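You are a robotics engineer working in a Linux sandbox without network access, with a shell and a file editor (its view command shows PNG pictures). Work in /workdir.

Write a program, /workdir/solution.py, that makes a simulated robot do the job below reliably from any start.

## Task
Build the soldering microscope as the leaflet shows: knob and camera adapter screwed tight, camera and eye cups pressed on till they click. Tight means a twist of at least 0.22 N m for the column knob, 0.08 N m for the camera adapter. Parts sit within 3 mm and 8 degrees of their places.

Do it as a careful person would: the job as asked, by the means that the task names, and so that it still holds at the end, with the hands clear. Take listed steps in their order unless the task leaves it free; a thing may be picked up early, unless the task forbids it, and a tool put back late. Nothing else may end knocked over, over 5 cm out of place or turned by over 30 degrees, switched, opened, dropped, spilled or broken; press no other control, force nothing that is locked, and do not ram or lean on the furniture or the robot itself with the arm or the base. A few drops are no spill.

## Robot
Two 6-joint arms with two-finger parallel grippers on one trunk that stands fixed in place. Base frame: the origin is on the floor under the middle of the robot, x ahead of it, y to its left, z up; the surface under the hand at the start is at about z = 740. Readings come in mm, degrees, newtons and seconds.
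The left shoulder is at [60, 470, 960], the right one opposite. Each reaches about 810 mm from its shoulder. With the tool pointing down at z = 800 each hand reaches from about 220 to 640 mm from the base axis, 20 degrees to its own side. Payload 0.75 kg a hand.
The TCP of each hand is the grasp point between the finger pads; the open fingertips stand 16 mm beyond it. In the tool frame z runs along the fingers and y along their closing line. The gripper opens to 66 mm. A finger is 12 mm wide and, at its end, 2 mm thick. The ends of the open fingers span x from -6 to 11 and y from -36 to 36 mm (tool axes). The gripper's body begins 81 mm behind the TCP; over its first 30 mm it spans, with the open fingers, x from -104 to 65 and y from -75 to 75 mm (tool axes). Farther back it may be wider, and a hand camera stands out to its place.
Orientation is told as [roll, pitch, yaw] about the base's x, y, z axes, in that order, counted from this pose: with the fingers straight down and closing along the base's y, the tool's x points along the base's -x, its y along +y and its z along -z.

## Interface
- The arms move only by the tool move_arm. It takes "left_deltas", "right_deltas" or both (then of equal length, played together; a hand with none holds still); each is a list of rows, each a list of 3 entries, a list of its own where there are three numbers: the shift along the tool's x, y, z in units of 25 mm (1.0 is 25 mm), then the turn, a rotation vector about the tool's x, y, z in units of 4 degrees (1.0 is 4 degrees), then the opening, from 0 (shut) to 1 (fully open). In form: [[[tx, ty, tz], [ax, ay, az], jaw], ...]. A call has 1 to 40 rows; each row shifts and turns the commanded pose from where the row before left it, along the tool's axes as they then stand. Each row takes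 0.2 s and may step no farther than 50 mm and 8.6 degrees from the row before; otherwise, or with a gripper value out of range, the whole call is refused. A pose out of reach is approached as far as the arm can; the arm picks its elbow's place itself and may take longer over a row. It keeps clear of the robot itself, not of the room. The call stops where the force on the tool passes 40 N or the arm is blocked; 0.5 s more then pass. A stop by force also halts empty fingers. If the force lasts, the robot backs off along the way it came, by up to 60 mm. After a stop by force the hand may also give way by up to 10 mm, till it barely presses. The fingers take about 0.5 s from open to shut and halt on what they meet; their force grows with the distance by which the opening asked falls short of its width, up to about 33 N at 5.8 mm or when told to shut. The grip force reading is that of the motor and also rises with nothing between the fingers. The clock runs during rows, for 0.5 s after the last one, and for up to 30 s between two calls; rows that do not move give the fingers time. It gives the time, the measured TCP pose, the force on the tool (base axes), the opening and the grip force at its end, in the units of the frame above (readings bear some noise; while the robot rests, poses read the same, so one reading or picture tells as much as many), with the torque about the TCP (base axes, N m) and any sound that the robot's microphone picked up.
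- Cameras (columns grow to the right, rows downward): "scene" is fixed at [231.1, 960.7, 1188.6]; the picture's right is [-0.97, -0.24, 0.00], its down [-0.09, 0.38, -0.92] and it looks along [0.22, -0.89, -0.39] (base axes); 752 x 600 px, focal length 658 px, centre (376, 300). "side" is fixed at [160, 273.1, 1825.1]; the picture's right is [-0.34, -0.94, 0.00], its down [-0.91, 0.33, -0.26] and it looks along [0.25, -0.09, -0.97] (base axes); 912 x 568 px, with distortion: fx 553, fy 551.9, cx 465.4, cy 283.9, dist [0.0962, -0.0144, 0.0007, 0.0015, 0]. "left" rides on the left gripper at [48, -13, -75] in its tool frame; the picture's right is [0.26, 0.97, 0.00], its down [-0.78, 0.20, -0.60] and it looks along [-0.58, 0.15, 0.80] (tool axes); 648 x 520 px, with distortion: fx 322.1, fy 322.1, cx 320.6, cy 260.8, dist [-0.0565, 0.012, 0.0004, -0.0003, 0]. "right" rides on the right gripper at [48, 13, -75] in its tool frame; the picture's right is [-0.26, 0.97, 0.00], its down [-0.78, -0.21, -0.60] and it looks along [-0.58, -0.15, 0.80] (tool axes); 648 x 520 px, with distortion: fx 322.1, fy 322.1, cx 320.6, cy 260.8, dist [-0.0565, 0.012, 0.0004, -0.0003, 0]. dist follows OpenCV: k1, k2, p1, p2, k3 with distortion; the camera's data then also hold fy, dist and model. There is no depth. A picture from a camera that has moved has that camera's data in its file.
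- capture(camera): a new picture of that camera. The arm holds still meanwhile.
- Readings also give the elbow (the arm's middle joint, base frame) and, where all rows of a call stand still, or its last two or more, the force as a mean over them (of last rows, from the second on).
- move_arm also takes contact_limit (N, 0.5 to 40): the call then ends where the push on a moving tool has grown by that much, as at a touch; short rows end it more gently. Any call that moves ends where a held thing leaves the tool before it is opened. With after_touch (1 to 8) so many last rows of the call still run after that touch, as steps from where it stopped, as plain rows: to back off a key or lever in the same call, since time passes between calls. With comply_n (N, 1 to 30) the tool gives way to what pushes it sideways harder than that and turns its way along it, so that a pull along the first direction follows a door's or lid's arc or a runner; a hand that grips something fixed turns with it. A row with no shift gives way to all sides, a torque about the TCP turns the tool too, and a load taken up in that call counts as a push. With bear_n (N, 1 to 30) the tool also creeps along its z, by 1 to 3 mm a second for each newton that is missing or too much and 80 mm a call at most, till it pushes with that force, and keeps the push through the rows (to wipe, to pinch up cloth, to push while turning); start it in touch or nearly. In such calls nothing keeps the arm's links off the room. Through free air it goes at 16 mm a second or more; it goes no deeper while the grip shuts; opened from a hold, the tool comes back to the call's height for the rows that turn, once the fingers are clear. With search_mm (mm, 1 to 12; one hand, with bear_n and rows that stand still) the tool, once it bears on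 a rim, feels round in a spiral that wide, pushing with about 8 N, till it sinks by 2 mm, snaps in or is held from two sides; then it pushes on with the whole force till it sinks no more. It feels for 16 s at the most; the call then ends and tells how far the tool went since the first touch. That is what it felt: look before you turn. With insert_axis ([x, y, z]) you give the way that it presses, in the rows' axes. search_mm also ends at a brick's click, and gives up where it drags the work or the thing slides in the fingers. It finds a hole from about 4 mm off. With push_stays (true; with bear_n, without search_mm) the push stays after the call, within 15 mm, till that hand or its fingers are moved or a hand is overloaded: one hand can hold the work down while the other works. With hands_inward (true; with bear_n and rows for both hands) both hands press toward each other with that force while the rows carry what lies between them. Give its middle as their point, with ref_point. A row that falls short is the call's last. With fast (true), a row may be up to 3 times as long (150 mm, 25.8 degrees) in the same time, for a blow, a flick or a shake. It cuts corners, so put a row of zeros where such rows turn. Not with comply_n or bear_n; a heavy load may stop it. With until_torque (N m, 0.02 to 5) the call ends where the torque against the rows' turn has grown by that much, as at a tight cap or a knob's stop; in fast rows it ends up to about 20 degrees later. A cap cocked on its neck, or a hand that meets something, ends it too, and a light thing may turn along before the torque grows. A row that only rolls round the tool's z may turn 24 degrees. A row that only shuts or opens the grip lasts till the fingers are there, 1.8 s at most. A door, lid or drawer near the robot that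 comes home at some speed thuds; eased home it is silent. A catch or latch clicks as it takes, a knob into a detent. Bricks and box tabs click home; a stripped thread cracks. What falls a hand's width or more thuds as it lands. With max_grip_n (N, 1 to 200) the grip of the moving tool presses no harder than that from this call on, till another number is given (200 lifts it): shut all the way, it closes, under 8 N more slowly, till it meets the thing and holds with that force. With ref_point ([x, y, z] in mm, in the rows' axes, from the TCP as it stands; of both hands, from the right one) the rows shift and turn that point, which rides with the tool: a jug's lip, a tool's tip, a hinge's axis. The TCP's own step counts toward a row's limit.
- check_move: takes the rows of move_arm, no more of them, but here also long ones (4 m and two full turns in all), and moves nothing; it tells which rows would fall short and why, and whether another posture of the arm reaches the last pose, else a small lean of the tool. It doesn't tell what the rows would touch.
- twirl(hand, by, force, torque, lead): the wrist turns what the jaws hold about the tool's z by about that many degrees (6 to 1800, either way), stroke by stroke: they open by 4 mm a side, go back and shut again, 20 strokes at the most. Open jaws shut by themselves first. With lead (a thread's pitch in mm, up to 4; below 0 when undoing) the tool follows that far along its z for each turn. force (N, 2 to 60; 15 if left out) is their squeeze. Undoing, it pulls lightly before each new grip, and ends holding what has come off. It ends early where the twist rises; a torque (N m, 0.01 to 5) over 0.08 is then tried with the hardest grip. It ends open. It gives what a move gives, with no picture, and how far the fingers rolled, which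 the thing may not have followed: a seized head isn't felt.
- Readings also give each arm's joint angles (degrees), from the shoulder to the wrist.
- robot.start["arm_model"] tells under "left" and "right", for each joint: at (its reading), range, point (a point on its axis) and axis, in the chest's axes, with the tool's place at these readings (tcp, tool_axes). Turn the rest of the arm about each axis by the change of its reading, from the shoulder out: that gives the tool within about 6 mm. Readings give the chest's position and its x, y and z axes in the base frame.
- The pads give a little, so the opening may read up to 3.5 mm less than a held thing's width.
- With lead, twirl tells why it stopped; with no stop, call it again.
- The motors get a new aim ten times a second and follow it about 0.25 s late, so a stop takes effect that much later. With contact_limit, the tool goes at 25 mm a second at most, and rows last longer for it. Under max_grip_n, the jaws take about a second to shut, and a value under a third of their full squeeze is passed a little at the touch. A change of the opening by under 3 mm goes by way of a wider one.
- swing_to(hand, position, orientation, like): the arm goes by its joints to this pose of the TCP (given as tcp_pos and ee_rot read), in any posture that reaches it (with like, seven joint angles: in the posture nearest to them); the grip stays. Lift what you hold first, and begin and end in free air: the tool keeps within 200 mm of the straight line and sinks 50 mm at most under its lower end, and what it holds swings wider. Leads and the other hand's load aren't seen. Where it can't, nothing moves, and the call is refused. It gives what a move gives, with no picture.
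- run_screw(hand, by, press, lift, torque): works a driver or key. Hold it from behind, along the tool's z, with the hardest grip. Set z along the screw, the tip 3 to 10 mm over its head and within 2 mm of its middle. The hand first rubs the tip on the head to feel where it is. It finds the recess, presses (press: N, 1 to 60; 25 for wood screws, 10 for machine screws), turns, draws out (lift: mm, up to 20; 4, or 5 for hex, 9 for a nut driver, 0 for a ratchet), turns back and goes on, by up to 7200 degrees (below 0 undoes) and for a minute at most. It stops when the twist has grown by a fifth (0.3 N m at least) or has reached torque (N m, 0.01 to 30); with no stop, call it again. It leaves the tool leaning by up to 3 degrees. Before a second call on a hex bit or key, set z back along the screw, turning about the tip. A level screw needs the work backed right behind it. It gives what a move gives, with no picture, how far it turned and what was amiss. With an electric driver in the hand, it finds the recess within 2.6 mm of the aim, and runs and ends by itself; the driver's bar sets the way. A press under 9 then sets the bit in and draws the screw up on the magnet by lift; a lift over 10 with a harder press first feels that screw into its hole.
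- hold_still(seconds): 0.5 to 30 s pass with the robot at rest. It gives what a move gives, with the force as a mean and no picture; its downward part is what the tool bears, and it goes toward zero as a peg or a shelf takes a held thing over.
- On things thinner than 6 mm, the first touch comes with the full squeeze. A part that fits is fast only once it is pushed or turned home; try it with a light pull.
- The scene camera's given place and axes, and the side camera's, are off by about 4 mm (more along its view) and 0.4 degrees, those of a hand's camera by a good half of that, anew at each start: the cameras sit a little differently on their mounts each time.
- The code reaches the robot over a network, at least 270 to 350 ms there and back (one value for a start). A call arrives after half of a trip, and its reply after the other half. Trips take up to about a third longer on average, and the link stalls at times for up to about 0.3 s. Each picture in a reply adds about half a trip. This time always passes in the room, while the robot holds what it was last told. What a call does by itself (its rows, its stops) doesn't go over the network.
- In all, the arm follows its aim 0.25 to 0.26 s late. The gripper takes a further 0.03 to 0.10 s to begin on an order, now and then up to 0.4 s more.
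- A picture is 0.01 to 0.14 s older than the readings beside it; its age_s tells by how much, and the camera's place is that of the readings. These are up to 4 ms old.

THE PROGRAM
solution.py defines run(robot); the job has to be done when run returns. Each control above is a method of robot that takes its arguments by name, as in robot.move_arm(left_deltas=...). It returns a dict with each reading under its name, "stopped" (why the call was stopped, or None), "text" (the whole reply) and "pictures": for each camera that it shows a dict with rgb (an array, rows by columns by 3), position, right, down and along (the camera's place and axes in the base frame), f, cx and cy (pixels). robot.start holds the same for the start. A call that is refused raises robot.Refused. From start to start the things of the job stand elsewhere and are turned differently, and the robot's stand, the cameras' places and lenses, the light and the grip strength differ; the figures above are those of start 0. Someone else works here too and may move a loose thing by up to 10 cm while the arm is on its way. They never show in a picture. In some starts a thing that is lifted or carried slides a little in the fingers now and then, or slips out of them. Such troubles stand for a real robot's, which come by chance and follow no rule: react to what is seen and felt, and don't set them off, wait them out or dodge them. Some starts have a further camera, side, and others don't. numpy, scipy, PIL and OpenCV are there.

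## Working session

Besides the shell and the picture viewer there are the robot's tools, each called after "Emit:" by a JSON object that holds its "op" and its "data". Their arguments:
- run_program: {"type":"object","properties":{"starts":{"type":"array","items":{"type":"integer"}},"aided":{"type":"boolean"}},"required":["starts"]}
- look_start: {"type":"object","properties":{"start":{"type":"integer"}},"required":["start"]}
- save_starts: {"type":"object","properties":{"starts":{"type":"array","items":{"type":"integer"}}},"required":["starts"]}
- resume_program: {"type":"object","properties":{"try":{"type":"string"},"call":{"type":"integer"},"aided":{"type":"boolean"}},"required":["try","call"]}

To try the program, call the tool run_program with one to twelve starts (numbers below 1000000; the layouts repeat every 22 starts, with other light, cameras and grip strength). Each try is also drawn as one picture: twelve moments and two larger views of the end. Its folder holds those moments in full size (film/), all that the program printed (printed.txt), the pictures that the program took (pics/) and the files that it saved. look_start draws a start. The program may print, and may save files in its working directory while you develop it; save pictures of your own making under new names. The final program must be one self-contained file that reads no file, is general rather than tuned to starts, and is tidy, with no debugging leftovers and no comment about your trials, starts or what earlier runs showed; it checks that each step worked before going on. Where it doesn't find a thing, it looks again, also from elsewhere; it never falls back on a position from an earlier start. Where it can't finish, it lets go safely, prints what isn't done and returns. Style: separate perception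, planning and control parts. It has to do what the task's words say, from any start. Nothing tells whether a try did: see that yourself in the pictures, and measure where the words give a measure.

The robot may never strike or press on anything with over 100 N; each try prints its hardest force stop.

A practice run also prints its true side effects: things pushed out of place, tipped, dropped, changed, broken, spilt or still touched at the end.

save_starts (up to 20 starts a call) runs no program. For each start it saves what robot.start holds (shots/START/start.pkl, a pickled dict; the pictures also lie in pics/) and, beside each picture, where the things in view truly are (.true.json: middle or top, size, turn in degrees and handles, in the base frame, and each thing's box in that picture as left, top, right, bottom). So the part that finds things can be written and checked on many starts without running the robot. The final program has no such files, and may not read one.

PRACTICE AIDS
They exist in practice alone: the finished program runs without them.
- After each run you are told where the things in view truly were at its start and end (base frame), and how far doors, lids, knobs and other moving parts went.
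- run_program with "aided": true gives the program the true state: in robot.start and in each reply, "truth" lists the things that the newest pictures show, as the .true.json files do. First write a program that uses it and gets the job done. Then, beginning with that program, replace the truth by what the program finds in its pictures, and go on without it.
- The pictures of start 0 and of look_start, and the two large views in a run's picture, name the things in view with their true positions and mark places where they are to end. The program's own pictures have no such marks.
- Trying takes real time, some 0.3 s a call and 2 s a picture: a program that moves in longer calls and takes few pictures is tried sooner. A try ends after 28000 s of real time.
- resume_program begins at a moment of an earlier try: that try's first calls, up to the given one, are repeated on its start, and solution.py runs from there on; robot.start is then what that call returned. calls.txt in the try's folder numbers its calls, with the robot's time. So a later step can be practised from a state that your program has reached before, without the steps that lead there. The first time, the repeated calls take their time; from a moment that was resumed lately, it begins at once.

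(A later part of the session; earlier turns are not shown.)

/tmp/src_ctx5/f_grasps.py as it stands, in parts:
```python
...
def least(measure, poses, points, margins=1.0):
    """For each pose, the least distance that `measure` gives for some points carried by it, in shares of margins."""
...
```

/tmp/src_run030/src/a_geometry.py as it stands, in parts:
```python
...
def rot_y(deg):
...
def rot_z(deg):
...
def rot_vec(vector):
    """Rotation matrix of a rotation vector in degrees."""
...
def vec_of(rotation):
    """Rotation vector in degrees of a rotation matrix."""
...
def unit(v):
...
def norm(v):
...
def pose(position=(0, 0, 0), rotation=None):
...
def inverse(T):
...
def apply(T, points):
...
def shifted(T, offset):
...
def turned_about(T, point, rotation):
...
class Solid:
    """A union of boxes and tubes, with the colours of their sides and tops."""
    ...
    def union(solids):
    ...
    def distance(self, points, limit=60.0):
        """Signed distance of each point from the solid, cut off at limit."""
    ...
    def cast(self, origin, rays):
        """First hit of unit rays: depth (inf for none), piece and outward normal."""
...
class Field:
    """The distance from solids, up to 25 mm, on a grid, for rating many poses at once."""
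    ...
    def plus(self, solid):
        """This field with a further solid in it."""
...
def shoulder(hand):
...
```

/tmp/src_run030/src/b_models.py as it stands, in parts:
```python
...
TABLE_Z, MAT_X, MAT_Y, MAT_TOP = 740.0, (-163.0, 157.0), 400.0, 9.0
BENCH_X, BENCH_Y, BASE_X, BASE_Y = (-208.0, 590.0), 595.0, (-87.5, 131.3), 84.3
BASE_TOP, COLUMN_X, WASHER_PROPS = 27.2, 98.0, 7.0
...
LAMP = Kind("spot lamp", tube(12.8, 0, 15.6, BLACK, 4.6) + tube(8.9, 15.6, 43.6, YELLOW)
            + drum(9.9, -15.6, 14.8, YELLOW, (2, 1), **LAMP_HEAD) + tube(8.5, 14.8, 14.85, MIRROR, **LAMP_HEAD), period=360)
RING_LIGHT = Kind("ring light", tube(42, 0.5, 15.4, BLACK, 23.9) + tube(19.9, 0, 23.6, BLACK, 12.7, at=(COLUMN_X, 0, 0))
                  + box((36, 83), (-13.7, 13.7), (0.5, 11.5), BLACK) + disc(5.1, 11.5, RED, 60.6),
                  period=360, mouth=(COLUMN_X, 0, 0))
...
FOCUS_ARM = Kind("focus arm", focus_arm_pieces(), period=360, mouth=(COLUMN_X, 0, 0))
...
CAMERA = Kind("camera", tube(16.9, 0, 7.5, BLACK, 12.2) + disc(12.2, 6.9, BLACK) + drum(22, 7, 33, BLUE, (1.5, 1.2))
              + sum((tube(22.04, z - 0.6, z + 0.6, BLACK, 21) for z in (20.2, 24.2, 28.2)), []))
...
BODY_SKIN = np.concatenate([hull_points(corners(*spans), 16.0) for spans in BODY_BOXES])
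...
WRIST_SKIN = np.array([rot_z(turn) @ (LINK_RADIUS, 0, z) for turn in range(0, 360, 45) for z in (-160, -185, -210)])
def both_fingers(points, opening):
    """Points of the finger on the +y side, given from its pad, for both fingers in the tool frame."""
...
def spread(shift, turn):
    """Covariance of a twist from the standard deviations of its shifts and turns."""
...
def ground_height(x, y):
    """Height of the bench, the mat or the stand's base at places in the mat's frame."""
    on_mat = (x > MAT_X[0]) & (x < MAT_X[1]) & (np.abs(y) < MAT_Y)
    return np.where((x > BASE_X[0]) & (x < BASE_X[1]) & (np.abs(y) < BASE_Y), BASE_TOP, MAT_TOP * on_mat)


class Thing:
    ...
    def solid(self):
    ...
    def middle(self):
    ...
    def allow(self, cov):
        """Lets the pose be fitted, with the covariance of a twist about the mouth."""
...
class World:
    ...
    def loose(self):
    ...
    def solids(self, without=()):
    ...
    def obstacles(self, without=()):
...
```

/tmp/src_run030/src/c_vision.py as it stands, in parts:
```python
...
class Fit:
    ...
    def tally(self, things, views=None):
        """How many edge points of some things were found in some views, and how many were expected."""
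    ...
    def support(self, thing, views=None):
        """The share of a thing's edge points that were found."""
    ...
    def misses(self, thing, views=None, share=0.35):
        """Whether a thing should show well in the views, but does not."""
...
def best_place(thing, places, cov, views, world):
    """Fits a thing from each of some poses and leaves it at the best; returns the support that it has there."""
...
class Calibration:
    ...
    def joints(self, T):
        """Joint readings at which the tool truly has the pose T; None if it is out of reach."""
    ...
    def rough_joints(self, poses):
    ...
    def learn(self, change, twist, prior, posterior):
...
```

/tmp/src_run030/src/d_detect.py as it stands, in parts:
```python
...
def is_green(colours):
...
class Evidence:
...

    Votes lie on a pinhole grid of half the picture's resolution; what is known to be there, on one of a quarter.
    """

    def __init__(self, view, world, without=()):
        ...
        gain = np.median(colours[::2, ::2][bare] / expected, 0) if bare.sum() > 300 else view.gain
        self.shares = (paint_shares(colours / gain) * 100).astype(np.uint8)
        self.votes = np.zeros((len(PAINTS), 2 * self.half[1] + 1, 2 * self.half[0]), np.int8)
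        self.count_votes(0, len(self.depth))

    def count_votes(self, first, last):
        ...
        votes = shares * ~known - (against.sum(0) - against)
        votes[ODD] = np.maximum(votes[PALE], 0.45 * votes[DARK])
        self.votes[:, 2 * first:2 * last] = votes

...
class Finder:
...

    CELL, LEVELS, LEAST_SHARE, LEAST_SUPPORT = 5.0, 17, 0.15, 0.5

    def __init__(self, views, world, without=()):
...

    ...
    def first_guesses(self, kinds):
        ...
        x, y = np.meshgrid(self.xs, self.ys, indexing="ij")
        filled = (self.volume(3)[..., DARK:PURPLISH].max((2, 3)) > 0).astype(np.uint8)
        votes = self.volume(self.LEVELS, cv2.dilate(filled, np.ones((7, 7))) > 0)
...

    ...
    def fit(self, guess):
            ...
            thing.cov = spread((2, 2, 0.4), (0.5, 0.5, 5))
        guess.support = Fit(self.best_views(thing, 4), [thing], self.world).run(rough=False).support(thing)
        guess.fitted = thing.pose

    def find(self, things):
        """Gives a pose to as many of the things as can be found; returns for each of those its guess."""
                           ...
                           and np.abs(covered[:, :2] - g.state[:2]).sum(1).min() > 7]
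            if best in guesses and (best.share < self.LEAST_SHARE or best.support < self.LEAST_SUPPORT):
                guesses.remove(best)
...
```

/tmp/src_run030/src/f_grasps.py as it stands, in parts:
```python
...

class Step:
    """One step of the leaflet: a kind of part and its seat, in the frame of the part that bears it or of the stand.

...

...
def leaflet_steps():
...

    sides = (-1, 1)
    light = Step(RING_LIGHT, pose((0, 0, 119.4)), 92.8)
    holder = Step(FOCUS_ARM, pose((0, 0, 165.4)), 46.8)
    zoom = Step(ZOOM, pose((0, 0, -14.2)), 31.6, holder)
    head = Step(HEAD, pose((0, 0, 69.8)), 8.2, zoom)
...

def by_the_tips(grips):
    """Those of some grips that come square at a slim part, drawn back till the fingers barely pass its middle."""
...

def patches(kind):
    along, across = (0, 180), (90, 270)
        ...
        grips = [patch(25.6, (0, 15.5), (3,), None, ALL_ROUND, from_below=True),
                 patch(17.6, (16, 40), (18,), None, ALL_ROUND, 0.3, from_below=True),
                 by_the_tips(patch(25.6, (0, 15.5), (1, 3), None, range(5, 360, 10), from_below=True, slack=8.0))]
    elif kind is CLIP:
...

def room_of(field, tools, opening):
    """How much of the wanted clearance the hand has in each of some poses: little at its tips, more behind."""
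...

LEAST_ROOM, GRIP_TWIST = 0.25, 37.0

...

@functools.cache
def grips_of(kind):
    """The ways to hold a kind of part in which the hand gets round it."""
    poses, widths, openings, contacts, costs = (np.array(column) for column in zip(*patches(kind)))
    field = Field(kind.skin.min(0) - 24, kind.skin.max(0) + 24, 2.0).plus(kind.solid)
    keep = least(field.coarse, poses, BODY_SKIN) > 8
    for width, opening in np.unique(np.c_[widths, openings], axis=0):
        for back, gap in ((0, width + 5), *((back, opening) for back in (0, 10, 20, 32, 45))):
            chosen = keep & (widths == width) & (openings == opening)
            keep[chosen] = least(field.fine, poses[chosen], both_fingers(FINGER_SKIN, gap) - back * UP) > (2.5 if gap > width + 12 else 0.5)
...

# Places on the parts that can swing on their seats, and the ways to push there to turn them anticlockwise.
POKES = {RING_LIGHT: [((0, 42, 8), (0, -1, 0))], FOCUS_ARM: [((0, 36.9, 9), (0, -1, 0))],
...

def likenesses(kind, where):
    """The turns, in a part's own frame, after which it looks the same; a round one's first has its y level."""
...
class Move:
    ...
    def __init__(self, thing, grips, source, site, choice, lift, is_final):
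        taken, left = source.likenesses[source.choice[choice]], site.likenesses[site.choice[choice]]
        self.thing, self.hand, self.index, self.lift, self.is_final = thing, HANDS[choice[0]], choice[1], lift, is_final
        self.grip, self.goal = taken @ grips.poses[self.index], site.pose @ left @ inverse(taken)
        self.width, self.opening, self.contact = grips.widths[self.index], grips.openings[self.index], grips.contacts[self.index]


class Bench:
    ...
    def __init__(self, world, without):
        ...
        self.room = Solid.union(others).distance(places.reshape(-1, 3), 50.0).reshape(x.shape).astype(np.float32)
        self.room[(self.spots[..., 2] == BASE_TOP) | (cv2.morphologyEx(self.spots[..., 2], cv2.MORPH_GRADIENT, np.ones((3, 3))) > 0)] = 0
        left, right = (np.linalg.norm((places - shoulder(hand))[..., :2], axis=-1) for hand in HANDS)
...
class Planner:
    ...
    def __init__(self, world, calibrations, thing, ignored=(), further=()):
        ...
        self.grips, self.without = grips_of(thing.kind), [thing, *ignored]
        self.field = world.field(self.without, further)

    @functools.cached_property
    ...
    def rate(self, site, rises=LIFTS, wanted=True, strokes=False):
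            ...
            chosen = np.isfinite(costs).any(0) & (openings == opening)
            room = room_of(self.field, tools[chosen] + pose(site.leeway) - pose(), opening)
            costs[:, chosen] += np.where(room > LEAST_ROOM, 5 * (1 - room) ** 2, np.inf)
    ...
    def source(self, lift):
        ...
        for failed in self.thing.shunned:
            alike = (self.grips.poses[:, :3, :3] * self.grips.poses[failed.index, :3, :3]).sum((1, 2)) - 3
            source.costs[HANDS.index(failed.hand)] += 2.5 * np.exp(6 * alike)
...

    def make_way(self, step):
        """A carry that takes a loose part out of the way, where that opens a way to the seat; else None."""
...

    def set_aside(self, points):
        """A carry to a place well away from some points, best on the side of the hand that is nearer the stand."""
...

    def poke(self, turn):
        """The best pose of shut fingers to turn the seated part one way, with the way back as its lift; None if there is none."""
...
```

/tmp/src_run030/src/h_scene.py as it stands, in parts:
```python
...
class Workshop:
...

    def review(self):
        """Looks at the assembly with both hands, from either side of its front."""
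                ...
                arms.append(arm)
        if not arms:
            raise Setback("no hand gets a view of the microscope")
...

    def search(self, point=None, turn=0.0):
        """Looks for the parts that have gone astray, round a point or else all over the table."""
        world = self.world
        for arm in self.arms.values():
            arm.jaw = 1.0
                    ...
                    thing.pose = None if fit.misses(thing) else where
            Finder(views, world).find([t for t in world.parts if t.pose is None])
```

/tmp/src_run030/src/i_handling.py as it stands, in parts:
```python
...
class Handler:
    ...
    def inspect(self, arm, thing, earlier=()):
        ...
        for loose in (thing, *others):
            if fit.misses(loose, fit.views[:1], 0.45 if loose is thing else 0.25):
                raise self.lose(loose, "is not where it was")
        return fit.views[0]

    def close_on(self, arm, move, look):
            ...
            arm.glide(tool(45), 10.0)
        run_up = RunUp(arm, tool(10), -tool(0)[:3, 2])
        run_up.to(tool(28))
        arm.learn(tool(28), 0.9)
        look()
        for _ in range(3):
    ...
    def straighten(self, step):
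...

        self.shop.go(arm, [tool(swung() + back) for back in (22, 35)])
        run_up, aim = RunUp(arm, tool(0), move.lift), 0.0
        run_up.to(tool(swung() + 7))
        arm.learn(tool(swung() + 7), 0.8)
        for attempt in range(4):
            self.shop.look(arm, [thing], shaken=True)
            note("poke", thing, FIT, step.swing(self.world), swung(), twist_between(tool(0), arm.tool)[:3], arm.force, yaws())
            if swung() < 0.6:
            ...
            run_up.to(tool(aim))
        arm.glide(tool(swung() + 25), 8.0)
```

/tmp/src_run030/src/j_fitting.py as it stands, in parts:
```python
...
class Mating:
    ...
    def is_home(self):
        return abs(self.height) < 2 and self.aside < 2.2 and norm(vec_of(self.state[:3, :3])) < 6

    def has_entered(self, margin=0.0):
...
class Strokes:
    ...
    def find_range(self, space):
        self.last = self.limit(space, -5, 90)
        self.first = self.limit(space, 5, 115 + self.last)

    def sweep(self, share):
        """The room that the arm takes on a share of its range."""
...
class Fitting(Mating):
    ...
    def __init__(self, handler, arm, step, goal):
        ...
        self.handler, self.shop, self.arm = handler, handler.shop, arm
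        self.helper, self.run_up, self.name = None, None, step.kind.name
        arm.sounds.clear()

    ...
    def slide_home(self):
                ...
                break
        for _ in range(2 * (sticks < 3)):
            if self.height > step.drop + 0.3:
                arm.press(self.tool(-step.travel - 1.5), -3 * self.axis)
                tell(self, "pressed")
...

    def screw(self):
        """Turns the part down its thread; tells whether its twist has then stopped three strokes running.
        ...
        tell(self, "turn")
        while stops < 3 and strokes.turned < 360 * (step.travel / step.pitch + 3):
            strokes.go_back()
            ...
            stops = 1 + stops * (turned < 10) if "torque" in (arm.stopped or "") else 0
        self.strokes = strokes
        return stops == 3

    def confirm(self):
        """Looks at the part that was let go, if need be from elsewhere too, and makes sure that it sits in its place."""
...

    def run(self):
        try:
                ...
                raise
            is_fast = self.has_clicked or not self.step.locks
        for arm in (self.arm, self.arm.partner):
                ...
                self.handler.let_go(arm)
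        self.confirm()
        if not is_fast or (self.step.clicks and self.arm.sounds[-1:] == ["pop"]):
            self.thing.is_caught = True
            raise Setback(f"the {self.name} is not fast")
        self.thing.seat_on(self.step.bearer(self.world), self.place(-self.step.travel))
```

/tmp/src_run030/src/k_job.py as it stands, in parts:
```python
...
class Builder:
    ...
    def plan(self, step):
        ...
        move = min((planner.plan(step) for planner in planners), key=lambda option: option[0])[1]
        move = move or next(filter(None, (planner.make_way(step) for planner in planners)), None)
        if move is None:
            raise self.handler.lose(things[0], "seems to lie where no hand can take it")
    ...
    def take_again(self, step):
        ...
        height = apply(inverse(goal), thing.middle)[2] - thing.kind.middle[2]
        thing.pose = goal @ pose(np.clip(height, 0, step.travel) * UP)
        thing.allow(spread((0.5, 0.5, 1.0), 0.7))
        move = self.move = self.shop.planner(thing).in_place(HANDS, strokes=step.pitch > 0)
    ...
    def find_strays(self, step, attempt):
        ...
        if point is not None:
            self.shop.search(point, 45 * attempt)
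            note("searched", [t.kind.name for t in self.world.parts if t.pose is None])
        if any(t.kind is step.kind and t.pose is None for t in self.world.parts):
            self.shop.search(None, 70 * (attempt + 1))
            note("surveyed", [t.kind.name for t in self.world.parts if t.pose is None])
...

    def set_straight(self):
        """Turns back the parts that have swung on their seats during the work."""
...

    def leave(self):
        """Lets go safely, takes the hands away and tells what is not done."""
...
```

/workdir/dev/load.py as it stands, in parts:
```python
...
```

```bash
cd /workdir && cp -r src /tmp/src_before031 && python - <<'EOF'
import sys; sys.path.insert(0,'dev')
from ed import *
f='src/f_grasps.py'
sub(f,'''    sides = (-1, 1)
    light = Step(RING_LIGHT, pose((0, 0, 119.4)), 92.8)
    holder = Step(FOCUS_ARM, pose((0, 0, 165.4)), 46.8)
''','''    sides, ahead = (-1, 1), turned_about(pose(), RING_LIGHT.mouth, rot_z(KNOB_DRAG))
    light = Step(RING_LIGHT, ahead @ pose((0, 0, 119.4)), 92.8)
    holder = Step(FOCUS_ARM, ahead @ pose((0, 0, 165.4)), 46.8)
''')
sub(f,'''class Step:
''','''KNOB_DRAG = 1.2  # Degrees by which tightening the knob turns the parts on the column back.


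class Step:
''')
cut(f,'def by_the_tips(grips)','def patches(kind)')
sub(f,'''0.3, from_below=True),
                 by_the_tips(patch(25.6, (0, 15.5), (1, 3), None, range(5, 360, 10), from_below=True, slack=8.0))]''','''0.3, from_below=True)]''')
cut(f,'def room_of(field','LEAST_ROOM, GRIP_TWIST','''def room_of(field, tools, opening, backs=()):
    """How much of the wanted clearance the hand has in each of some poses, and drawn back: little at its tips, more behind."""
    body, shanks, room = np.r_[BODY_SKIN, WRIST_SKIN], both_fingers(FINGER_SHANK, opening), np.full(len(tools), 1.0)
    stages = [(field.coarse, body[::9]), (field.fine, both_fingers(FINGERTIP, opening)), (field.coarse, shanks), (field.coarse, body)]
    for measure, points in stages + [(field.coarse, np.r_[shanks, BODY_SKIN][::2] - back * UP) for back in backs]:
        alive = room > LEAST_ROOM
        room[alive] = np.minimum(room[alive], least(measure, tools[alive], points, np.minimum(5.2 - 0.16 * points[:, 2], 18)))
    return room


''')
sub(f,'room_of(self.field, tools[chosen] + pose(site.leeway) - pose(), opening)','room_of(self.field, tools[chosen] + pose(site.leeway) - pose(), opening, (28, 56))')
sub(f,'''def likenesses(kind, where):''','''def pushed(thing, point, shift):
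    """The pose to which a loose part slides when a point of it is pushed along the bench."""
    where, parts = thing.pose, 6
    for _ in range(parts):
        lever = (where[:3, :3] @ (point - thing.kind.centre)) * [1, 1, 0]
        turn = np.cross(lever, shift / parts)[2] / (lever @ lever + (0.55 * thing.kind.radius) ** 2)
        where = shifted(turned_about(where, apply(where, point), rot_z(math.degrees(turn))), shift / parts)
    return where


def likenesses(kind, where):''')
cut(f,'    def poke(self, turn):','','''    def poke(self, point, way, far=0.0):
        """The cost and the best pose of shut fingers to push a point of the part some way, with the way back as its lift."""
        poker, away = copy.copy(self), -self.thing.pose[:3, :3] @ way
        poker.grips, sites = pokes_at(point, way), []
        for field, leeway in ((self.field.plus(self.thing.solid), 4 * away), (self.field, -far * away)):
            poker.field = field
            sites.append(poker.rate(Site(self.kind, self.thing.pose, leeway=leeway), (-far * away, 35 * away)))
        return poker.best_carry(sites[0], [(sites[1], sites[1].costs)], away)

    def turn_back(self, turn):
        """The best poke to turn the seated part one way; None if there is none."""
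        return min((self.poke(*push) for push in np.array(POKES[self.kind]) * [1, np.sign(turn), 1]), key=lambda option: option[0])[1]

    def nudge(self):
        """A poke, and its length, after which a hand may take the loose part that none can take now; None if there is none."""
        thing, others, options = self.thing, self.world.obstacles(self.without), []
        skin = apply(thing.pose, self.kind.skin)
        low = np.r_[thing.middle[:2], skin[:, 2].min() + min(np.ptp(skin[:, 2]) / 2, 10.0)]
        for turn, share, far in itertools.product(range(0, 360, 30), (-0.6, 0, 0.6), (25.0, 45.0)):
            way, across = rot_z(turn).T[:2]
            start = low + share * self.kind.radius * across - 100 * way
            depth = thing.solid.cast(start, way[None])[0][0]
            if np.isfinite(depth):
                point = apply(inverse(thing.pose), start + depth * way)
                after = pushed(thing, point, far * way)
                if others.distance(apply(after, self.kind.skin)).min() > -1.5:
                    options.append((self.rate(Site(self.kind, after)).costs.min(), point, way @ thing.pose[:3, :3], far))
        pokes = ((self.poke(*push)[1], push[2]) for cost, *push in sorted(options, key=lambda option: option[0]) if np.isfinite(cost))
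        return next((poke for poke in pokes if poke[0] is not None), None)
''')

f='src/b_models.py'
sub(f,'''    """Height of the bench, the mat or the stand's base at places in the mat's frame."""
    on_mat = (x > MAT_X[0]) & (x < MAT_X[1]) & (np.abs(y) < MAT_Y)
    return np.where((x > BASE_X[0]) & (x < BASE_X[1]) & (np.abs(y) < BASE_Y), BASE_TOP, MAT_TOP * on_mat)''','''    """Height of the bench, the mat, the stand's base or its stage at places in the mat's frame."""
    on_mat, on_stage = (x > MAT_X[0]) & (x < MAT_X[1]) & (np.abs(y) < MAT_Y), (np.abs(x) < 28) & (np.abs(y) < 50)
    return np.where((x > BASE_X[0]) & (x < BASE_X[1]) & (np.abs(y) < BASE_Y), BASE_TOP + 4.5 * on_stage, MAT_TOP * on_mat)''')
sub('src/f_grasps.py','self.spots[..., 2] == BASE_TOP','self.spots[..., 2] >= BASE_TOP')

f='src/d_detect.py'
sub(f,'''        self.shares = (paint_shares(colours / gain) * 100).astype(np.uint8)
''','''        self.shares = (paint_shares(colours / gain) * 100).astype(np.uint8)
        grey = colours.mean(-1).astype(np.float32)
        self.is_dim = (grey < 0.8 * cv2.morphologyEx(grey, cv2.MORPH_CLOSE, np.ones((21, 21)))) & ~is_green(colours / gain)
''')
sub(f,'''        votes[ODD] = np.maximum(votes[PALE], 0.45 * votes[DARK])
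''','''        on_white = self.is_dim[2 * first:2 * last] & known[PALE] & ~known[DARK] & ~known[BLUISH]
        votes[ODD] = np.where(on_white, 80, np.maximum(votes[PALE], 0.45 * votes[DARK]))
''')
sub(f,'''    Votes lie on a pinhole grid of half the picture's resolution; what is known to be there, on one of a quarter.
''','''    Votes lie on a pinhole grid of half the picture's resolution; what is known to be there, on one of a quarter.
    A mirror looks pale or dark, and dim where it lies on something white.
''')
sub(f,"filled = (self.volume(3)[..., DARK:PURPLISH].max((2, 3)) > 0)","filled = (self.volume(3)[..., [*PAINTS[DARK:PURPLISH], ODD]].max((2, 3)) > 0)")
sub(f,'''        guess.support = Fit(self.best_views(thing, 4), [thing], self.world).run(rough=False).support(thing)
        guess.fitted = thing.pose
''','''        found, expected = Fit(self.best_views(thing, 4), [thing], self.world).run(rough=False).tally([thing])
        has_room = Solid.union(self.world.solids()).distance(apply(thing.pose, thing.kind.skin)).min() > -5
        guess.fitted, guess.support = thing.pose, has_room * found / max(expected, 120)
''')
sub(f,'''    CELL, LEVELS, LEAST_SHARE, LEAST_SUPPORT = 5.0, 17, 0.15, 0.5
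''','''    CELL, LEVELS, LEAST_SHARE = 5.0, 17, 0.15
''')
sub(f,'def find(self, things):','def find(self, things, least_support=0.5):')
sub(f,'best.support < self.LEAST_SUPPORT','best.support < least_support')
EOF
cat > /tmp/nud.py <<'EOF'
import sys; sys.path.insert(0,'/workdir/dev')
from c import *
class R:
    Refused=KeyError
b=state.restore('/workdir/runs/030_start11/state_3done.pk',R()); w=b.world
t=[t for t in w.loose() if t.kind is LAMP][0]; cam=[t for t in w.loose() if t.kind is CAMERA][0]
for nocam in (0,1):
    if nocam: cam.pose=None
    p=b.shop.planner(t); t0=time.time(); print('plan',p.plan(b.steps[4])[0],time.time()-t0)
    old=Planner.rate
    def rate(s,site,*a,**k):
        r=old(s,site,*a,**k)
        if s.grips is grips_of(LAMP) and np.isfinite(r.costs.min()): print('   after',apply(site.pose,LAMP.middle).round(),'az %.0f'%np.degrees(np.arctan2(site.pose[1,2],site.pose[0,2])),'%.1f'%r.costs.min(),np.isfinite(r.costs).sum())
        return r
    Planner.rate=rate; oldp=Planner.poke
    def poke(s,*a):
        r=oldp(s,*a); print('   poke',apply(t.pose,a[0]).round(),t.pose[:3,:3]@a[1],a[2],r[0]); return r
    Planner.poke=poke
    t0=time.time(); r=p.nudge(); Planner.rate=old; Planner.poke=oldp; print(time.time()-t0)
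    if r: m,far=r; T=t.pose@m.grip; print(m.hand,T[:3,3],T[:3,2],m.lift,far,b.arms[m.hand].calibration.joints(T))
EOF
python /tmp/nud.py
```

```text
plan inf 0.0827481746673584
   after [ 657. -129.  751.] az 67 2.5 3
   after [ 677. -121.  751.] az 55 4.1 2
   after [ 679. -110.  751.] az 56 5.2 1
   poke [635. -97. 749.] [-0. -1.  0.] 45.0 inf
   poke [625. -98. 749.] [ 0.5  -0.87  0.  ] 45.0 inf
   poke [ 624. -116.  749.] [ 0.87 -0.5   0.  ] 45.0 inf
0.3467569351196289
plan inf 0.03477597236633301
   after [ 690. -105.  751.] az 52 4.4 2
   after [ 664. -100.  751.] az 41 5.0 2
   after [644. -94. 751.] az 63 3.4 1
   after [ 647. -119.  751.] az 40 1.5 5
   after [ 635. -129.  751.] az 62 2.7 3
   after [ 660. -121.  751.] az 40 1.5 3
   after [ 657. -129.  751.] az 67 1.9 8
   after [ 677. -121.  751.] az 55 1.5 4
   after [ 679. -110.  751.] az 56 2.5 2
   poke [625. -98. 749.] [ 0.5  -0.87  0.  ] 45.0 inf
   poke [638. -99. 749.] [-0.5  -0.87 -0.  ] 25.0 inf
   poke [635. -97. 749.] [-0. -1.  0.] 25.0 inf
   poke [635. -97. 749.] [-0. -1.  0.] 45.0 inf
   poke [ 624. -116.  749.] [ 0.87 -0.5   0.  ] 45.0 inf
   poke [638. -99. 749.] [-0.5  -0.87 -0.  ] 45.0 inf
   poke [ 683. -112.  749.] [-0.5   0.87 -0.  ] 45.0 inf
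   poke [ 675. -125.  749.] [0.87 0.5  0.  ] 45.0 inf
   poke [ 673. -124.  749.] [0.5  0.87 0.  ] 25.0 inf
0.5232377052307129
```

```bash
cd /workdir && cat > /tmp/nud2.py <<'EOF'
import sys; sys.path.insert(0,'/workdir/dev')
from c import *
class R:
    Refused=KeyError
b=state.restore('/workdir/runs/030_start11/state_3done.pk',R()); w=b.world
t=[t for t in w.loose() if t.kind is LAMP][0]; cam=[t for t in w.loose() if t.kind is CAMERA][0]
print([(x.kind.name[:6],x.middle.round().tolist()) for x in w.loose() if norm(x.middle-t.middle)<260])
field=w.field([t,cam]); cal=b.arms['right'].calibration
axes=np.array([rot_z(turn)@rot_y(-lean)@TOOL_DOWN@rot_z(roll) for turn,lean,roll in itertools.product(range(-20,111,5),range(20,71,5),range(0,360,15))])
keys=np.array(list(itertools.product(range(-20,111,5),range(20,71,5),range(0,360,15))))
for z in (749,756):
  print('z',z)
  for y in range(-70,-150,-10):
    row=[]
    for x in range(615,700,10):
        tools=np.tile(np.eye(4),(len(axes),1,1)); tools[:,:3,:3]=axes; tools[:,:3,3]=np.array([x,y,z])-axes@(3.4,0,17)
        q=cal.rough_joints(tools); ok=np.isfinite(awkwardness(q)); room=room_of(field,tools[ok],0.); good=room>.25
        row.append('%4d'%good.sum()+('(%2d,%2d)'%tuple(keys[ok][room.argmax()][:2]) if good.any() else '       '))
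    print(y,''.join(row))
EOF
python /tmp/nud2.py
```

```text
[('spot l', [657.0, -110.0, 751.0]), ('ring l', [583.0, 82.0, 761.0]), ('zoom b', [686.0, -310.0, 769.0]), ('camera', [634.0, -199.0, 756.0]), ('eyepie', [486.0, 29.0, 774.0])]
z 749
-70    0          0          0          0          0          0          0          0          0       
-80    0          0          0          0          0          0          0          0          0       
-90   10(80,45)   4(70,40)   4(70,45)   5(65,45)   0          0          1(40,45)   0          0       
-100   34(80,40)  31(70,40)  20(70,45)  15(60,40)  12(60,50)  11(55,45)   7(35,40)   3(30,45)   0       
-110  106(80,40)  94(75,40)  84(70,40)  68(65,40)  53(60,40)  45(60,50)  34(50,45)  17(35,45)   2(35,50)
-120  197(80,35) 209(65,35) 200(70,35) 172(60,35) 140(60,40) 121(50,40)  94(50,45)  70(45,45)  36(30,45)
-130  332(80,30) 374(65,30) 333(55,30) 290(55,35) 254(50,30) 210(45,35) 190(35,40) 137(30,40)  84(40,45)
-140  532(75,25) 558(55,40) 495(50,30) 465(45,25) 410(45,30) 371(35,30) 298(30,35) 221(25,35) 173(20,40)
z 756
-70    0          0          0          0          0          0          0          0          0       
-80    6(75,45)   1(70,45)   3(65,40)   0          0          0          0          1(35,50)   0       
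-90   29(80,45)  17(70,40)  11(70,50)   8(65,45)   4(65,55)   2(55,45)   4(45,45)   3(40,50)   1(35,55)
-100   92(80,45)  74(75,40)  54(70,45)  35(65,40)  36(65,50)  32(60,50)  25(55,50)  17(40,45)  11(35,50)
-110  195(75,40) 181(70,40) 159(70,40) 127(65,40) 105(60,40)  89(55,40)  67(55,50)  54(50,50)  30(40,50)
-120  359(70,35) 342(65,35) 305(60,40) 243(60,35) 208(55,40) 182(50,35) 165(50,40) 136(40,40)  99(30,45)
-130  554(65,35) 539(60,35) 467(55,30) 413(50,40) 368(50,30) 316(45,35) 285(35,40) 216(30,40) 168(25,40)
-140  783(55,40) 740(55,35) 672(45,35) 615(40,30) 536(35,25) 479(35,30) 399(30,35) 344(20,35) 285(15,40)
```

```bash
cd /workdir; cat > /tmp/tip.py <<'EOF'
import sys; sys.path.insert(0,'/workdir/dev')
from c import *
class R:
    Refused=KeyError
b=state.restore('/workdir/runs/030_start11/state_3done.pk',R()); w=b.world
t=[t for t in w.loose() if t.kind is LAMP][0]; cam=[t for t in w.loose() if t.kind is CAMERA][0]
field=w.field([t,cam]); own=Field(t.middle-90,t.middle+90,2.).plus(t.solid)
keys=np.array(list(itertools.product((4,8,12,24,28),np.arange(0,360,2.5),range(55,126,5),(0,180))))
tools=np.array([t.pose@pose((0,0,z),rot_z(turn)@rot_y(-lean)@TOOL_DOWN@rot_z(roll))@pose((-3.4,0,-15.5)) for z,turn,lean,roll in keys])
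ok=(tools[:,2,2]<-.3)&(tools[:,1,2]>0); tools,keys=tools[ok],keys[ok]
room=np.where(keys[:,0]<16,room_of(field,tools,25.6+6,(28,56)),room_of(field,tools,17.8+6,(28,56)))
ok=(room>.25)&(np.where(keys[:,0]<16,least(own.fine,tools,both_fingers(FINGER_SKIN,30.6)),least(own.fine,tools,both_fingers(FINGER_SKIN,22.8)))>.5); tools,keys,room=tools[ok],keys[ok],room[ok]; print(len(tools))
for d in sorted(glob.glob('/workdir/runs/030_start*')):
    bb=state.restore(d+'/state_1done.pk',R()); cal=bb.arms['right'].calibration; Lg=pickle.load(open(d+'/lite.pk','rb'))
    mx=max(l[2][h+'_joint angles'][1] for l in Lg for h in HANDS if h+'_joint angles' in l[2])
    q=np.array([np.full(6,np.nan) if x is None else x for x in map(cal.joints,tools)]); qr=cal.rough_joints(tools); good=np.isfinite(awkwardness(q))
    i=np.nanargmin(q[:,1]); print(d[-7:],'shift',cal.value[:3].round(),'off',cal.value[5:8],'sag',cal.value[11:13],'maxq2 %.1f'%mx,'n',good.sum(),np.isfinite(awkwardness(qr)).sum(),'least q2',q[i].round(1),keys[i],'%.2f'%room[i])
EOF
python /tmp/tip.py
```

```text
966
_start0 shift [ 3.  1. -1.] off [-0.46 -0.07  0.05] sag [0.03 0.19] maxq2 63.6 n 34 33 least q2 [ 25.4  61.2  56.1  41.8  36.  187.4] [ 12. 125. 115. 180.] 0.31
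_start1 shift [ 1. -2. -1.] off [ 0.25 -0.02 -0.75] sag [-0.28  0.6 ] maxq2 65.7 n 20 20 least q2 [  24.7   61.5   55.6   42.4   36.3 -178.7] [ 12. 125. 115. 180.] 0.31
start11 shift [-8. -0. -1.] off [-0.68 -0.1   0.34] sag [ 0.12 -0.61] maxq2 67.9 n 12 12 least q2 [  25.3   63.5   51.3   38.3   40.2 -180.2] [ 12. 125. 115. 180.] 0.31
start12 shift [ 1.  0. -0.] off [ 0.14  0.06 -0.15] sag [-0.06  0.4 ] maxq2 61.8 n 19 20 least q2 [ 24.7  61.6  55.3  43.6  36.4 179. ] [ 12. 125. 115. 180.] 0.31
start13 shift [ 3.  1. -1.] off [ 0.08 -0.02  0.4 ] sag [ 0.06 -0.36] maxq2 67.6 n 24 24 least q2 [ 24.8  60.9  56.5  43.4  35.8 181.6] [ 12. 125. 115. 180.] 0.31
start16 shift [-5.  0. -1.] off [ 0.19  0.23 -0.87] sag [-0.26  0.78] maxq2 66.7 n 16 16 least q2 [  24.4   62.9   52.5   42.    38.9 -177.4] [ 12. 125. 115. 180.] 0.31
_start2 shift [2. 3. 0.] off [ 0.07  0.14 -0.22] sag [-0.12  0.27] maxq2 66.4 n 23 23 least q2 [ 24.6  60.9  56.6  43.7  35.8 179.5] [ 12. 125. 115. 180.] 0.31
start20 shift [ 7. -1.  1.] off [ 0.87 -0.01  0.24] sag [0.02 0.35] maxq2 64.9 n 32 30 least q2 [ 24.3  60.5  57.3  46.9  35.4 174. ] [ 12. 125. 115. 180.] 0.31
start21 shift [-7. -6. -1.] off [-0.94 -0.09 -0.39] sag [ 0.01 -0.16] maxq2 69.6 n 11 11 least q2 [  26.    63.8   50.8   36.6   39.5 -174.9] [ 12. 125. 115. 180.] 0.31
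_start3 shift [ 3. -6. -1.] off [-0.71 -0.07  0.35] sag [ 0.01 -0.35] maxq2 66.1 n 20 20 least q2 [  26.2   61.6   55.3   40.    35.  -177.9] [ 12. 125. 115. 180.] 0.31
_start8 shift [-2. -2.  0.] off [-0.02 -0.08  0.17] sag [ 0.04 -0.09] maxq2 62.9 n 18 18 least q2 [  25.    62.5   53.5   41.3   38.1 -177.3] [ 12. 125. 115. 180.] 0.31
_start9 shift [ 4. -5. -0.] off [-1.13 -0.24  0.07] sag [-0.03  0.15] maxq2 66.1 n 20 20 least q2 [  26.6   61.5   55.7   38.3   35.8 -181.4] [ 12. 125. 115. 180.] 0.31
```

```bash
cd /workdir && python - <<'EOF'
import sys; sys.path.insert(0,'dev')
from ed import *
f='src/f_grasps.py'
cut(f,'def pushed(thing','def likenesses(kind')
old=open('/tmp/src_before031/f_grasps.py').read()
cut(f,'    def poke(self, point, way, far=0.0):','',old[old.index('    def poke(self, turn):'):])
sub(f,'''# Places on the parts that can swing''','''@functools.cache
def tip_grips():
    """Finely graded ways to hold a lamp by its foot, with the fingers' ends just past its middle."""
    angles = itertools.product((4, 8, 12), np.arange(0, 360, 2.5), range(60, 121, 5), (0, 180))
    poses = np.array([pose(z * UP, rot_z(turn) @ rot_y(-lean) @ TOOL_DOWN @ rot_z(roll)) for z, turn, lean, roll in angles])
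    return Grips(poses @ pose((-3.4, 0, -13)), 32.0, 25.6, (3.4, 0, 13))


# Places on the parts that can swing''')
sub(f,'''        self.thing, self.hand, self.index, self.lift, self.is_final = thing, HANDS[choice[0]], choice[1], lift, is_final
        self.grip, self.goal = taken @ grips.poses[self.index], site.pose @ left @ inverse(taken)
        self.width, self.opening, self.contact = grips.widths[self.index], grips.openings[self.index], grips.contacts[self.index]
''','''        self.thing, self.hand, index, self.lift, self.is_final = thing, HANDS[choice[0]], choice[1], lift, is_final
        self.grip, self.goal, self.axes = taken @ grips.poses[index], site.pose @ left @ inverse(taken), grips.poses[index, :3, :3]
        self.width, self.opening, self.contact = grips.widths[index], grips.openings[index], grips.contacts[index]
''')
sub(f,'self.grips.poses[failed.index, :3, :3])','failed.axes)')
sub(f,'''        self.field = world.field(self.without, further)
''','''        self.field, self.brush = world.field(self.without, further), 0 * UP
''')
sub(f,'pose(site.leeway) - pose()','pose(site.leeway + self.brush) - pose()')
cut(f,'    def make_way(self, step):','    def set_aside','''    def fetch(self):
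        """A carry that gets a lamp out of a tight place by the fingers' tips, which may brush the bench; None if there is none."""
        if self.kind is not LAMP:
            return None
        self.grips, self.brush = tip_grips(), 2 * UP
        return self.set_aside(self.thing.middle[None])

    def make_way(self, step, carry):
        """The move that `carry` gets from a planner or, where that needs more room, one that takes a loose part out of its way."""
        points = np.array([self.thing.middle, self.bench.middle, step.goal(self.world)[:3, 3]])
        others = [t for t in self.world.loose() if t is not self.thing]
        others.sort(key=lambda t: t.solid.distance(points, 999).min())
        for count in range(min(len(others), 8) + 1):
            move = carry(Planner(self.world, self.calibrations, self.thing, others[:count]))
            if move is not None:
                moves = (Planner(self.world, self.calibrations, t).set_aside(points) for t in others[count - 1::-1])
                return next(filter(None, moves), None) if count else move
        return None

''')

f='src/i_handling.py'
sub(f,'''            if fit.misses(loose, fit.views[:1], 0.45 if loose is thing else 0.25):
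                raise self.lose(loose, "is not where it was")
''','''            if fit.misses(loose, fit.views[:1], 0.5 if loose is thing else 0.25) or (earlier and fit.tally([loose])[0] < 40):
                raise self.lose(loose, "is not where it was")
''')
sub(f,'''        run_up = RunUp(arm, tool(10), -tool(0)[:3, 2])
        run_up.to(tool(28))
        arm.learn(tool(28), 0.9)
''','''        run_up = RunUp(arm, tool(0), -tool(0)[:3, 2], 30.0)
        run_up.to(tool(29))
        arm.learn(tool(29), 0.9)
''')
sub(f,'''        self.shop.go(arm, [tool(swung() + back) for back in (22, 35)])
        run_up, aim''','''        self.shop.go(arm, [tool(swung() + back) for back in (22, 35)])
        helper = arm.partner if self.shop.face_assembly(arm.partner) else None
        run_up, aim''')
sub(f,'self.shop.look(arm, [thing], shaken=True)\n            note("poke"','self.shop.look(arm, [thing], helper, shaken=True)\n            note("poke"')

f='src/h_scene.py'
cut(f,'    def review(self):','        if not arms:','''    def face_assembly(self, arm):
        """Points a hand's camera at the assembly from its side of the front; tells whether that could be done."""
        arm.jaw, point = 1.0, apply(self.world.stand.pose, (30, 0, 150))
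        return self.face(arm, point, (290, 340, 400), (0.8, -0.45 * SIDE[arm.hand], -0.4), unhidden=False)

    def review(self):
        """Looks at the assembly with both hands."""
        arms = [arm for arm in self.arms.values() if self.face_assembly(arm)]
''')
sub(f,'''    def search(self, point=None, turn=0.0):
        """Looks for the parts that have gone astray, round a point or else all over the table."""
        world = self.world
''','''    def search(self, point, attempt):
        """Looks for the parts that have gone astray, round a point or else all over the table; each attempt from other sides."""
        world, turn = self.world, 50.0 * attempt + 70 * (point is None)
''')
sub(f,'.find([t for t in world.parts if t.pose is None])','.find([t for t in world.parts if t.pose is None], max(0.66 - 0.04 * attempt, 0.5))')

f='src/j_fitting.py'
sub(f,'''        return abs(self.height) < 2 and self.aside < 2.2 and norm(vec_of(self.state[:3, :3])) < 6
''','''        """Whether the part sits in its place; one that swings on its seat is set straight later."""
        turn = vec_of(self.state[:3, :3]) * [1, 1, self.step.kind not in SWINGING]
        return abs(self.height) < np.clip(0.4 * self.step.travel, 1.8, 2.6) and self.aside < 3 and norm(turn) < 6
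''')
sub(f,'''        self.helper, self.run_up, self.name = None, None, step.kind.name
''','''        self.helper, self.run_up, self.name, self.is_resumed = None, None, step.kind.name, step.thing.is_caught
''')
cut(f,'    def screw(self):','        while stops < 3','''    def make_room(self, strokes):
        """Finds the range for the strokes, and returns the force with which they have to press.

        A bearer that would turn along is held by the other hand or else pressed on its seat.
        """
        arm, bearer = self.arm, self.step.bearer(self.world)
        if bearer.seated:
            strokes.find_range(self.shop.space(arm, alone=True))
            if self.handler.steady(arm.partner, bearer, map(strokes.sweep, (1.0, 0.7, 0.4, 0.0))):
                if strokes.find_range(self.shop.space(arm)) >= 25:
                    return 0.0
                self.handler.let_go(arm.partner)
        self.shop.park(arm.partner)
        if strokes.find_range(self.shop.space(arm)) < 20:
            raise Setback(f"there is no room to turn the {self.name}")
        return 14.0 * bearer.seated

    def screw(self):
        """Turns the part down its thread; tells whether its twist has then stopped three strokes running."""
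        arm, step, self.helper, self.thing.is_caught = self.arm, self.step, None, True
        strokes, stops = Strokes(arm, self, self.handler.moves[arm.hand].opening), 0
        press = self.make_room(strokes)
        note("range", strokes.first, strokes.last, press)
        if not self.is_resumed:
            strokes.turn(max(press, 2.0))
        tell(self, "turn")
''')
sub(f,'''        self.first = self.limit(space, 5, 115 + self.last)
''','''        self.first = self.limit(space, 5, 115 + self.last)
        return self.first - self.last
''')
sub(f,'''        self.strokes = strokes
''','')
cut(f,'    def confirm(self):','    def run(self):','''    def seek(self, views):
        """Finds where about its mate some views show the part; tells whether they do."""
        step, tilts = self.step, [np.eye(3)] + [rot_vec(rot_z(turn) @ (10, 0, 0)) for turn in (0, 90, 180, 270)]
        places = [self.place(height, turn=tilt) for height in np.linspace(-step.travel, 0, 3) for tilt in tilts]
        if not step.kind.is_round:
            places += [self.place(-step.travel, turn=rot_z(side * turn)) for side in (1, -1) for turn in (7, 15, 26, 40)]
        return best_place(self.thing, places, spread(2.5, 4.0), views, self.world) > 0.5

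    def confirm(self, is_fast):
        """Looks at the part that was let go, if need be from elsewhere too, and makes sure that it sits in its place.

        A part that was felt or heard to lock counts as fitted, unless it is seen to stand high.
        """
        arm, step, thing, views = self.arm, self.step, self.thing, []
        for turn in (None, 40, -40):
            thing.pose = self.place(-step.travel)
            thing.allow(spread(1.5, 2.0))
            if turn is not None:
                sight = rot_z(turn) @ unit((thing.middle - shoulder(arm.hand)) * [1, 1, 0]) - 0.6 * UP
                self.shop.face(arm, thing.middle, np.add((130, 180, 250), thing.kind.radius), sight)
            fit = self.shop.look(arm, [thing], None if views else self.helper, views, shaken=True)
            views = fit.views
            tell(self, "left", FIT, yaws())
            if fit.support(thing) > 0.6 and self.is_home:
                return
        is_seen = self.seek(views)
        tell(self, "found", is_seen)
        if step.locks and is_fast and not (is_seen and self.height > 3):
            thing.pose = self.place(-step.travel)
        elif not is_seen:
            raise self.handler.lose(thing, "is not in its place")
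        elif not self.is_home:
            slides_on = self.depth > self.guided and (step.travel > 40 or (step.travel > 7 and not self.is_resumed))
            thing.is_caught = self.aside < 3 and (self.depth > -1 if step.locks else slides_on)
            raise Setback(f"the {self.name} does not sit right")

    def bring_home(self):
        """Puts the part on its mate, unless it is there, and makes it fast; tells whether that seems done."""
        if not self.is_resumed:
            self.hover()
        if not self.step.locks:
            return self.slide_home() if self.is_resumed else self.insert()
        if not self.is_resumed:
            self.touch()
        return self.snap() if self.step.clicks else self.screw()

''')
sub(f,'''        self.confirm()
        if not is_fast or (self.step.clicks and self.arm.sounds[-1:] == ["pop"]):
            self.thing.is_caught = True
''','''        is_fast = is_fast and not (self.step.clicks and self.arm.sounds[-1:] == ["pop"])
        self.confirm(is_fast)
        self.thing.is_caught = self.step.locks
        if self.step.locks and not is_fast:
''')
sub(f,'is_fast = self.has_clicked or not self.step.locks','is_fast = self.has_clicked')
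sub(f,'''        for _ in range(2 * (sticks < 3)):
            if self.height > step.drop + 0.3:
''','''        for again in range(2 * (sticks < 3)):
            if self.height > step.drop + 0.3 or (self.is_resumed and not again):
''')

f='src/k_job.py'
sub(f,'''        move = move or next(filter(None, (planner.make_way(step) for planner in planners)), None)
''','''        carries = (lambda planner: planner.plan(step)[1], Planner.fetch)
        move = move or next(filter(None, (planner.make_way(step, carry) for carry in carries for planner in planners)), None)
''')
sub(f,'''        thing.pose = goal @ pose(np.clip(height, 0, step.travel) * UP)
''','''        turn = 0.0 if thing.kind.is_round else -step.swing(self.world)
        thing.pose = goal @ pose(np.clip(height, 0, step.travel) * UP)
        thing.pose = thing.swung(turn)
''')
sub(f,'self.shop.search(point, 45 * attempt)','self.shop.search(point, attempt)')
sub(f,'self.shop.search(None, 70 * (attempt + 1))','self.shop.search(None, attempt)')
cut(f,'    def set_straight(self):','    def leave(self):','''    def set_straight(self, kinds):
        """Turns back, one after the other, the parts of some kinds that have swung on their seats during the work."""
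        steps = [step for step in self.steps if step.kind in kinds]
        for attempt in range(2 * len(steps) + 1):
            try:
                if attempt:
                    self.free_hands(steps[0])
                self.shop.review()
                swung = [step for step in steps if abs(step.swing(self.world)) > self.STRAIGHT[step.kind]]
                note("review", FIT, [round(step.swing(self.world), 1) for step in steps], yaws())
                if not swung:
                    return
                self.handler.straighten(swung[min(attempt // 2, len(swung) - 1)])
            except self.troubles as trouble:
                note("SETBACK", trouble)
                print(f"Trying again: {trouble}.")

    def build(self):
        self.shop.take_stock()
        checkpoint(self, "stock")
        for step in self.steps:
            if step.kind is KNOB:
                self.set_straight((RING_LIGHT, FOCUS_ARM))
            self.do(step)
            checkpoint(self, f"{self.steps.index(step)}done")
            note("DONE", self.steps.index(step), step.kind.name)
        self.set_straight((HEAD,))

''')
sub(f,'''        arm.glide(tool(swung() + 25), 8.0)''','''XX''') if 0 else None
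sub('src/i_handling.py','''        arm.glide(tool(swung() + 25), 8.0)
''','''        arm.glide(tool(swung() + 25), 8.0)
''')
EOF
grep -n "set_straight\|free_hands" -n src/*.py; cat dev/g1.py | head -40
```

```text
src/k_job.py:59:    def free_hands(self, step):
src/k_job.py:90:                    self.free_hands(step)
src/k_job.py:100:    def set_straight(self, kinds):
src/k_job.py:106:                    self.free_hands(steps[0])
src/k_job.py:122:                self.set_straight((RING_LIGHT, FOCUS_ARM))
src/k_job.py:126:        self.set_straight((HEAD,))
src/k_job.py:131:        actions = [functools.partial(self.free_hands, step) for step in undone[:1]]
from c import *
import time,resource
def worlds():
    out={int(f.split('world')[-1][:-4]):f for f in glob.glob('/workdir/dev/world[0-9]*.pkl')}
    for f in sorted(glob.glob('/workdir/runs/*/state_stock.pk')): out[int(f.split('_start')[1].split('/')[0])%22]=f
    return out
def loadworld(s):
    f=worlds()[s]
    if f.endswith('.pk'):
        b=state.restore(f,None); return b.world,{h:a.calibration for h,a in b.arms.items()}
    poses,clutter,cal=pickle.load(open(f,'rb')); w=World(); w.clutter=clutter
    for t,p in zip([w.mat,w.stand,w.leaflet]+w.parts,poses): t.pose=p
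    w.map_fixtures()
    return w,cal
def lean(T): return angle_between(T[:3,2],-UP)
if __name__=='__main__':
  if '-g' in sys.argv:
    for k in dict.fromkeys(KIT):
        t0=time.time(); g=grips_of(k); print(k.name,len(patches(k)),len(g),round(time.time()-t0,1),end=' | ')
    print(len(FINGER_SKIN),len(BODY_SKIN))
  for s in [int(a) for a in sys.argv[1:] if a.isdigit()] or sorted(worlds())[('-odd' in sys.argv)::1+('-odd' in sys.argv or '-even' in sys.argv)]:
    w,cal=loadworld(s); print('==',s,w.stand.pose[:3,3].round(),[t.kind.name for t in w.parts if t.pose is None] or ''); T0=time.time(); total=0
    for st in leaflet_steps():
        t0=time.time(); out=''; ths=[t for t in w.parts if t.kind is st.kind and not t.seated]; th=ths[0]; P0=None
        for n in range(8):
            opts=[(*Planner(w,cal,t).plan(st),t) for t in ths if t.pose is not None]
            c,m,th=min(opts,key=lambda o:o[0],default=(99,None,th))
            if m is None:
                m=next(filter(None,(Planner(w,cal,t).make_way(st) for t in ths if t.pose is not None)),None)
                if m is not None: out+=f' CLEAR {m.thing.kind.name} {m.hand[0]} @{m.goal[0,3]:.0f},{m.goal[1,3]:.0f}'; m.thing.pose=m.goal; total+=1; continue
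            if m is None: out+=' NONE '+str([(t.middle.round(),t.pose[2,2].round(1)) for t in ths if t.pose is not None]); break
            a,b=th.pose@m.grip,m.goal@m.grip; total+=1
            out+=f' [{c:.1f} {m.hand[0]} {lean(a):.0f}>{lean(b):.0f} w{m.width:.0f}'+('' if m.is_final else f' @{b[0,3]:.0f},{b[1,3]:.0f} z{m.goal[2,2]:.1f}')+']'
            th.pose=m.goal
            if m.is_final: break
        th.pose=st.goal(w); th.seat_on(st.bearer(w),th.pose); st.thing=th
        if '-v' in sys.argv or n>1 or c>4.5: print(f'  {st.kind.name:15s}{time.time()-t0:4.1f}s',out)
    print('  carries',total,'time',round(time.time()-T0),'MB',resource.getrusage(0).ru_maxrss//1024)
```

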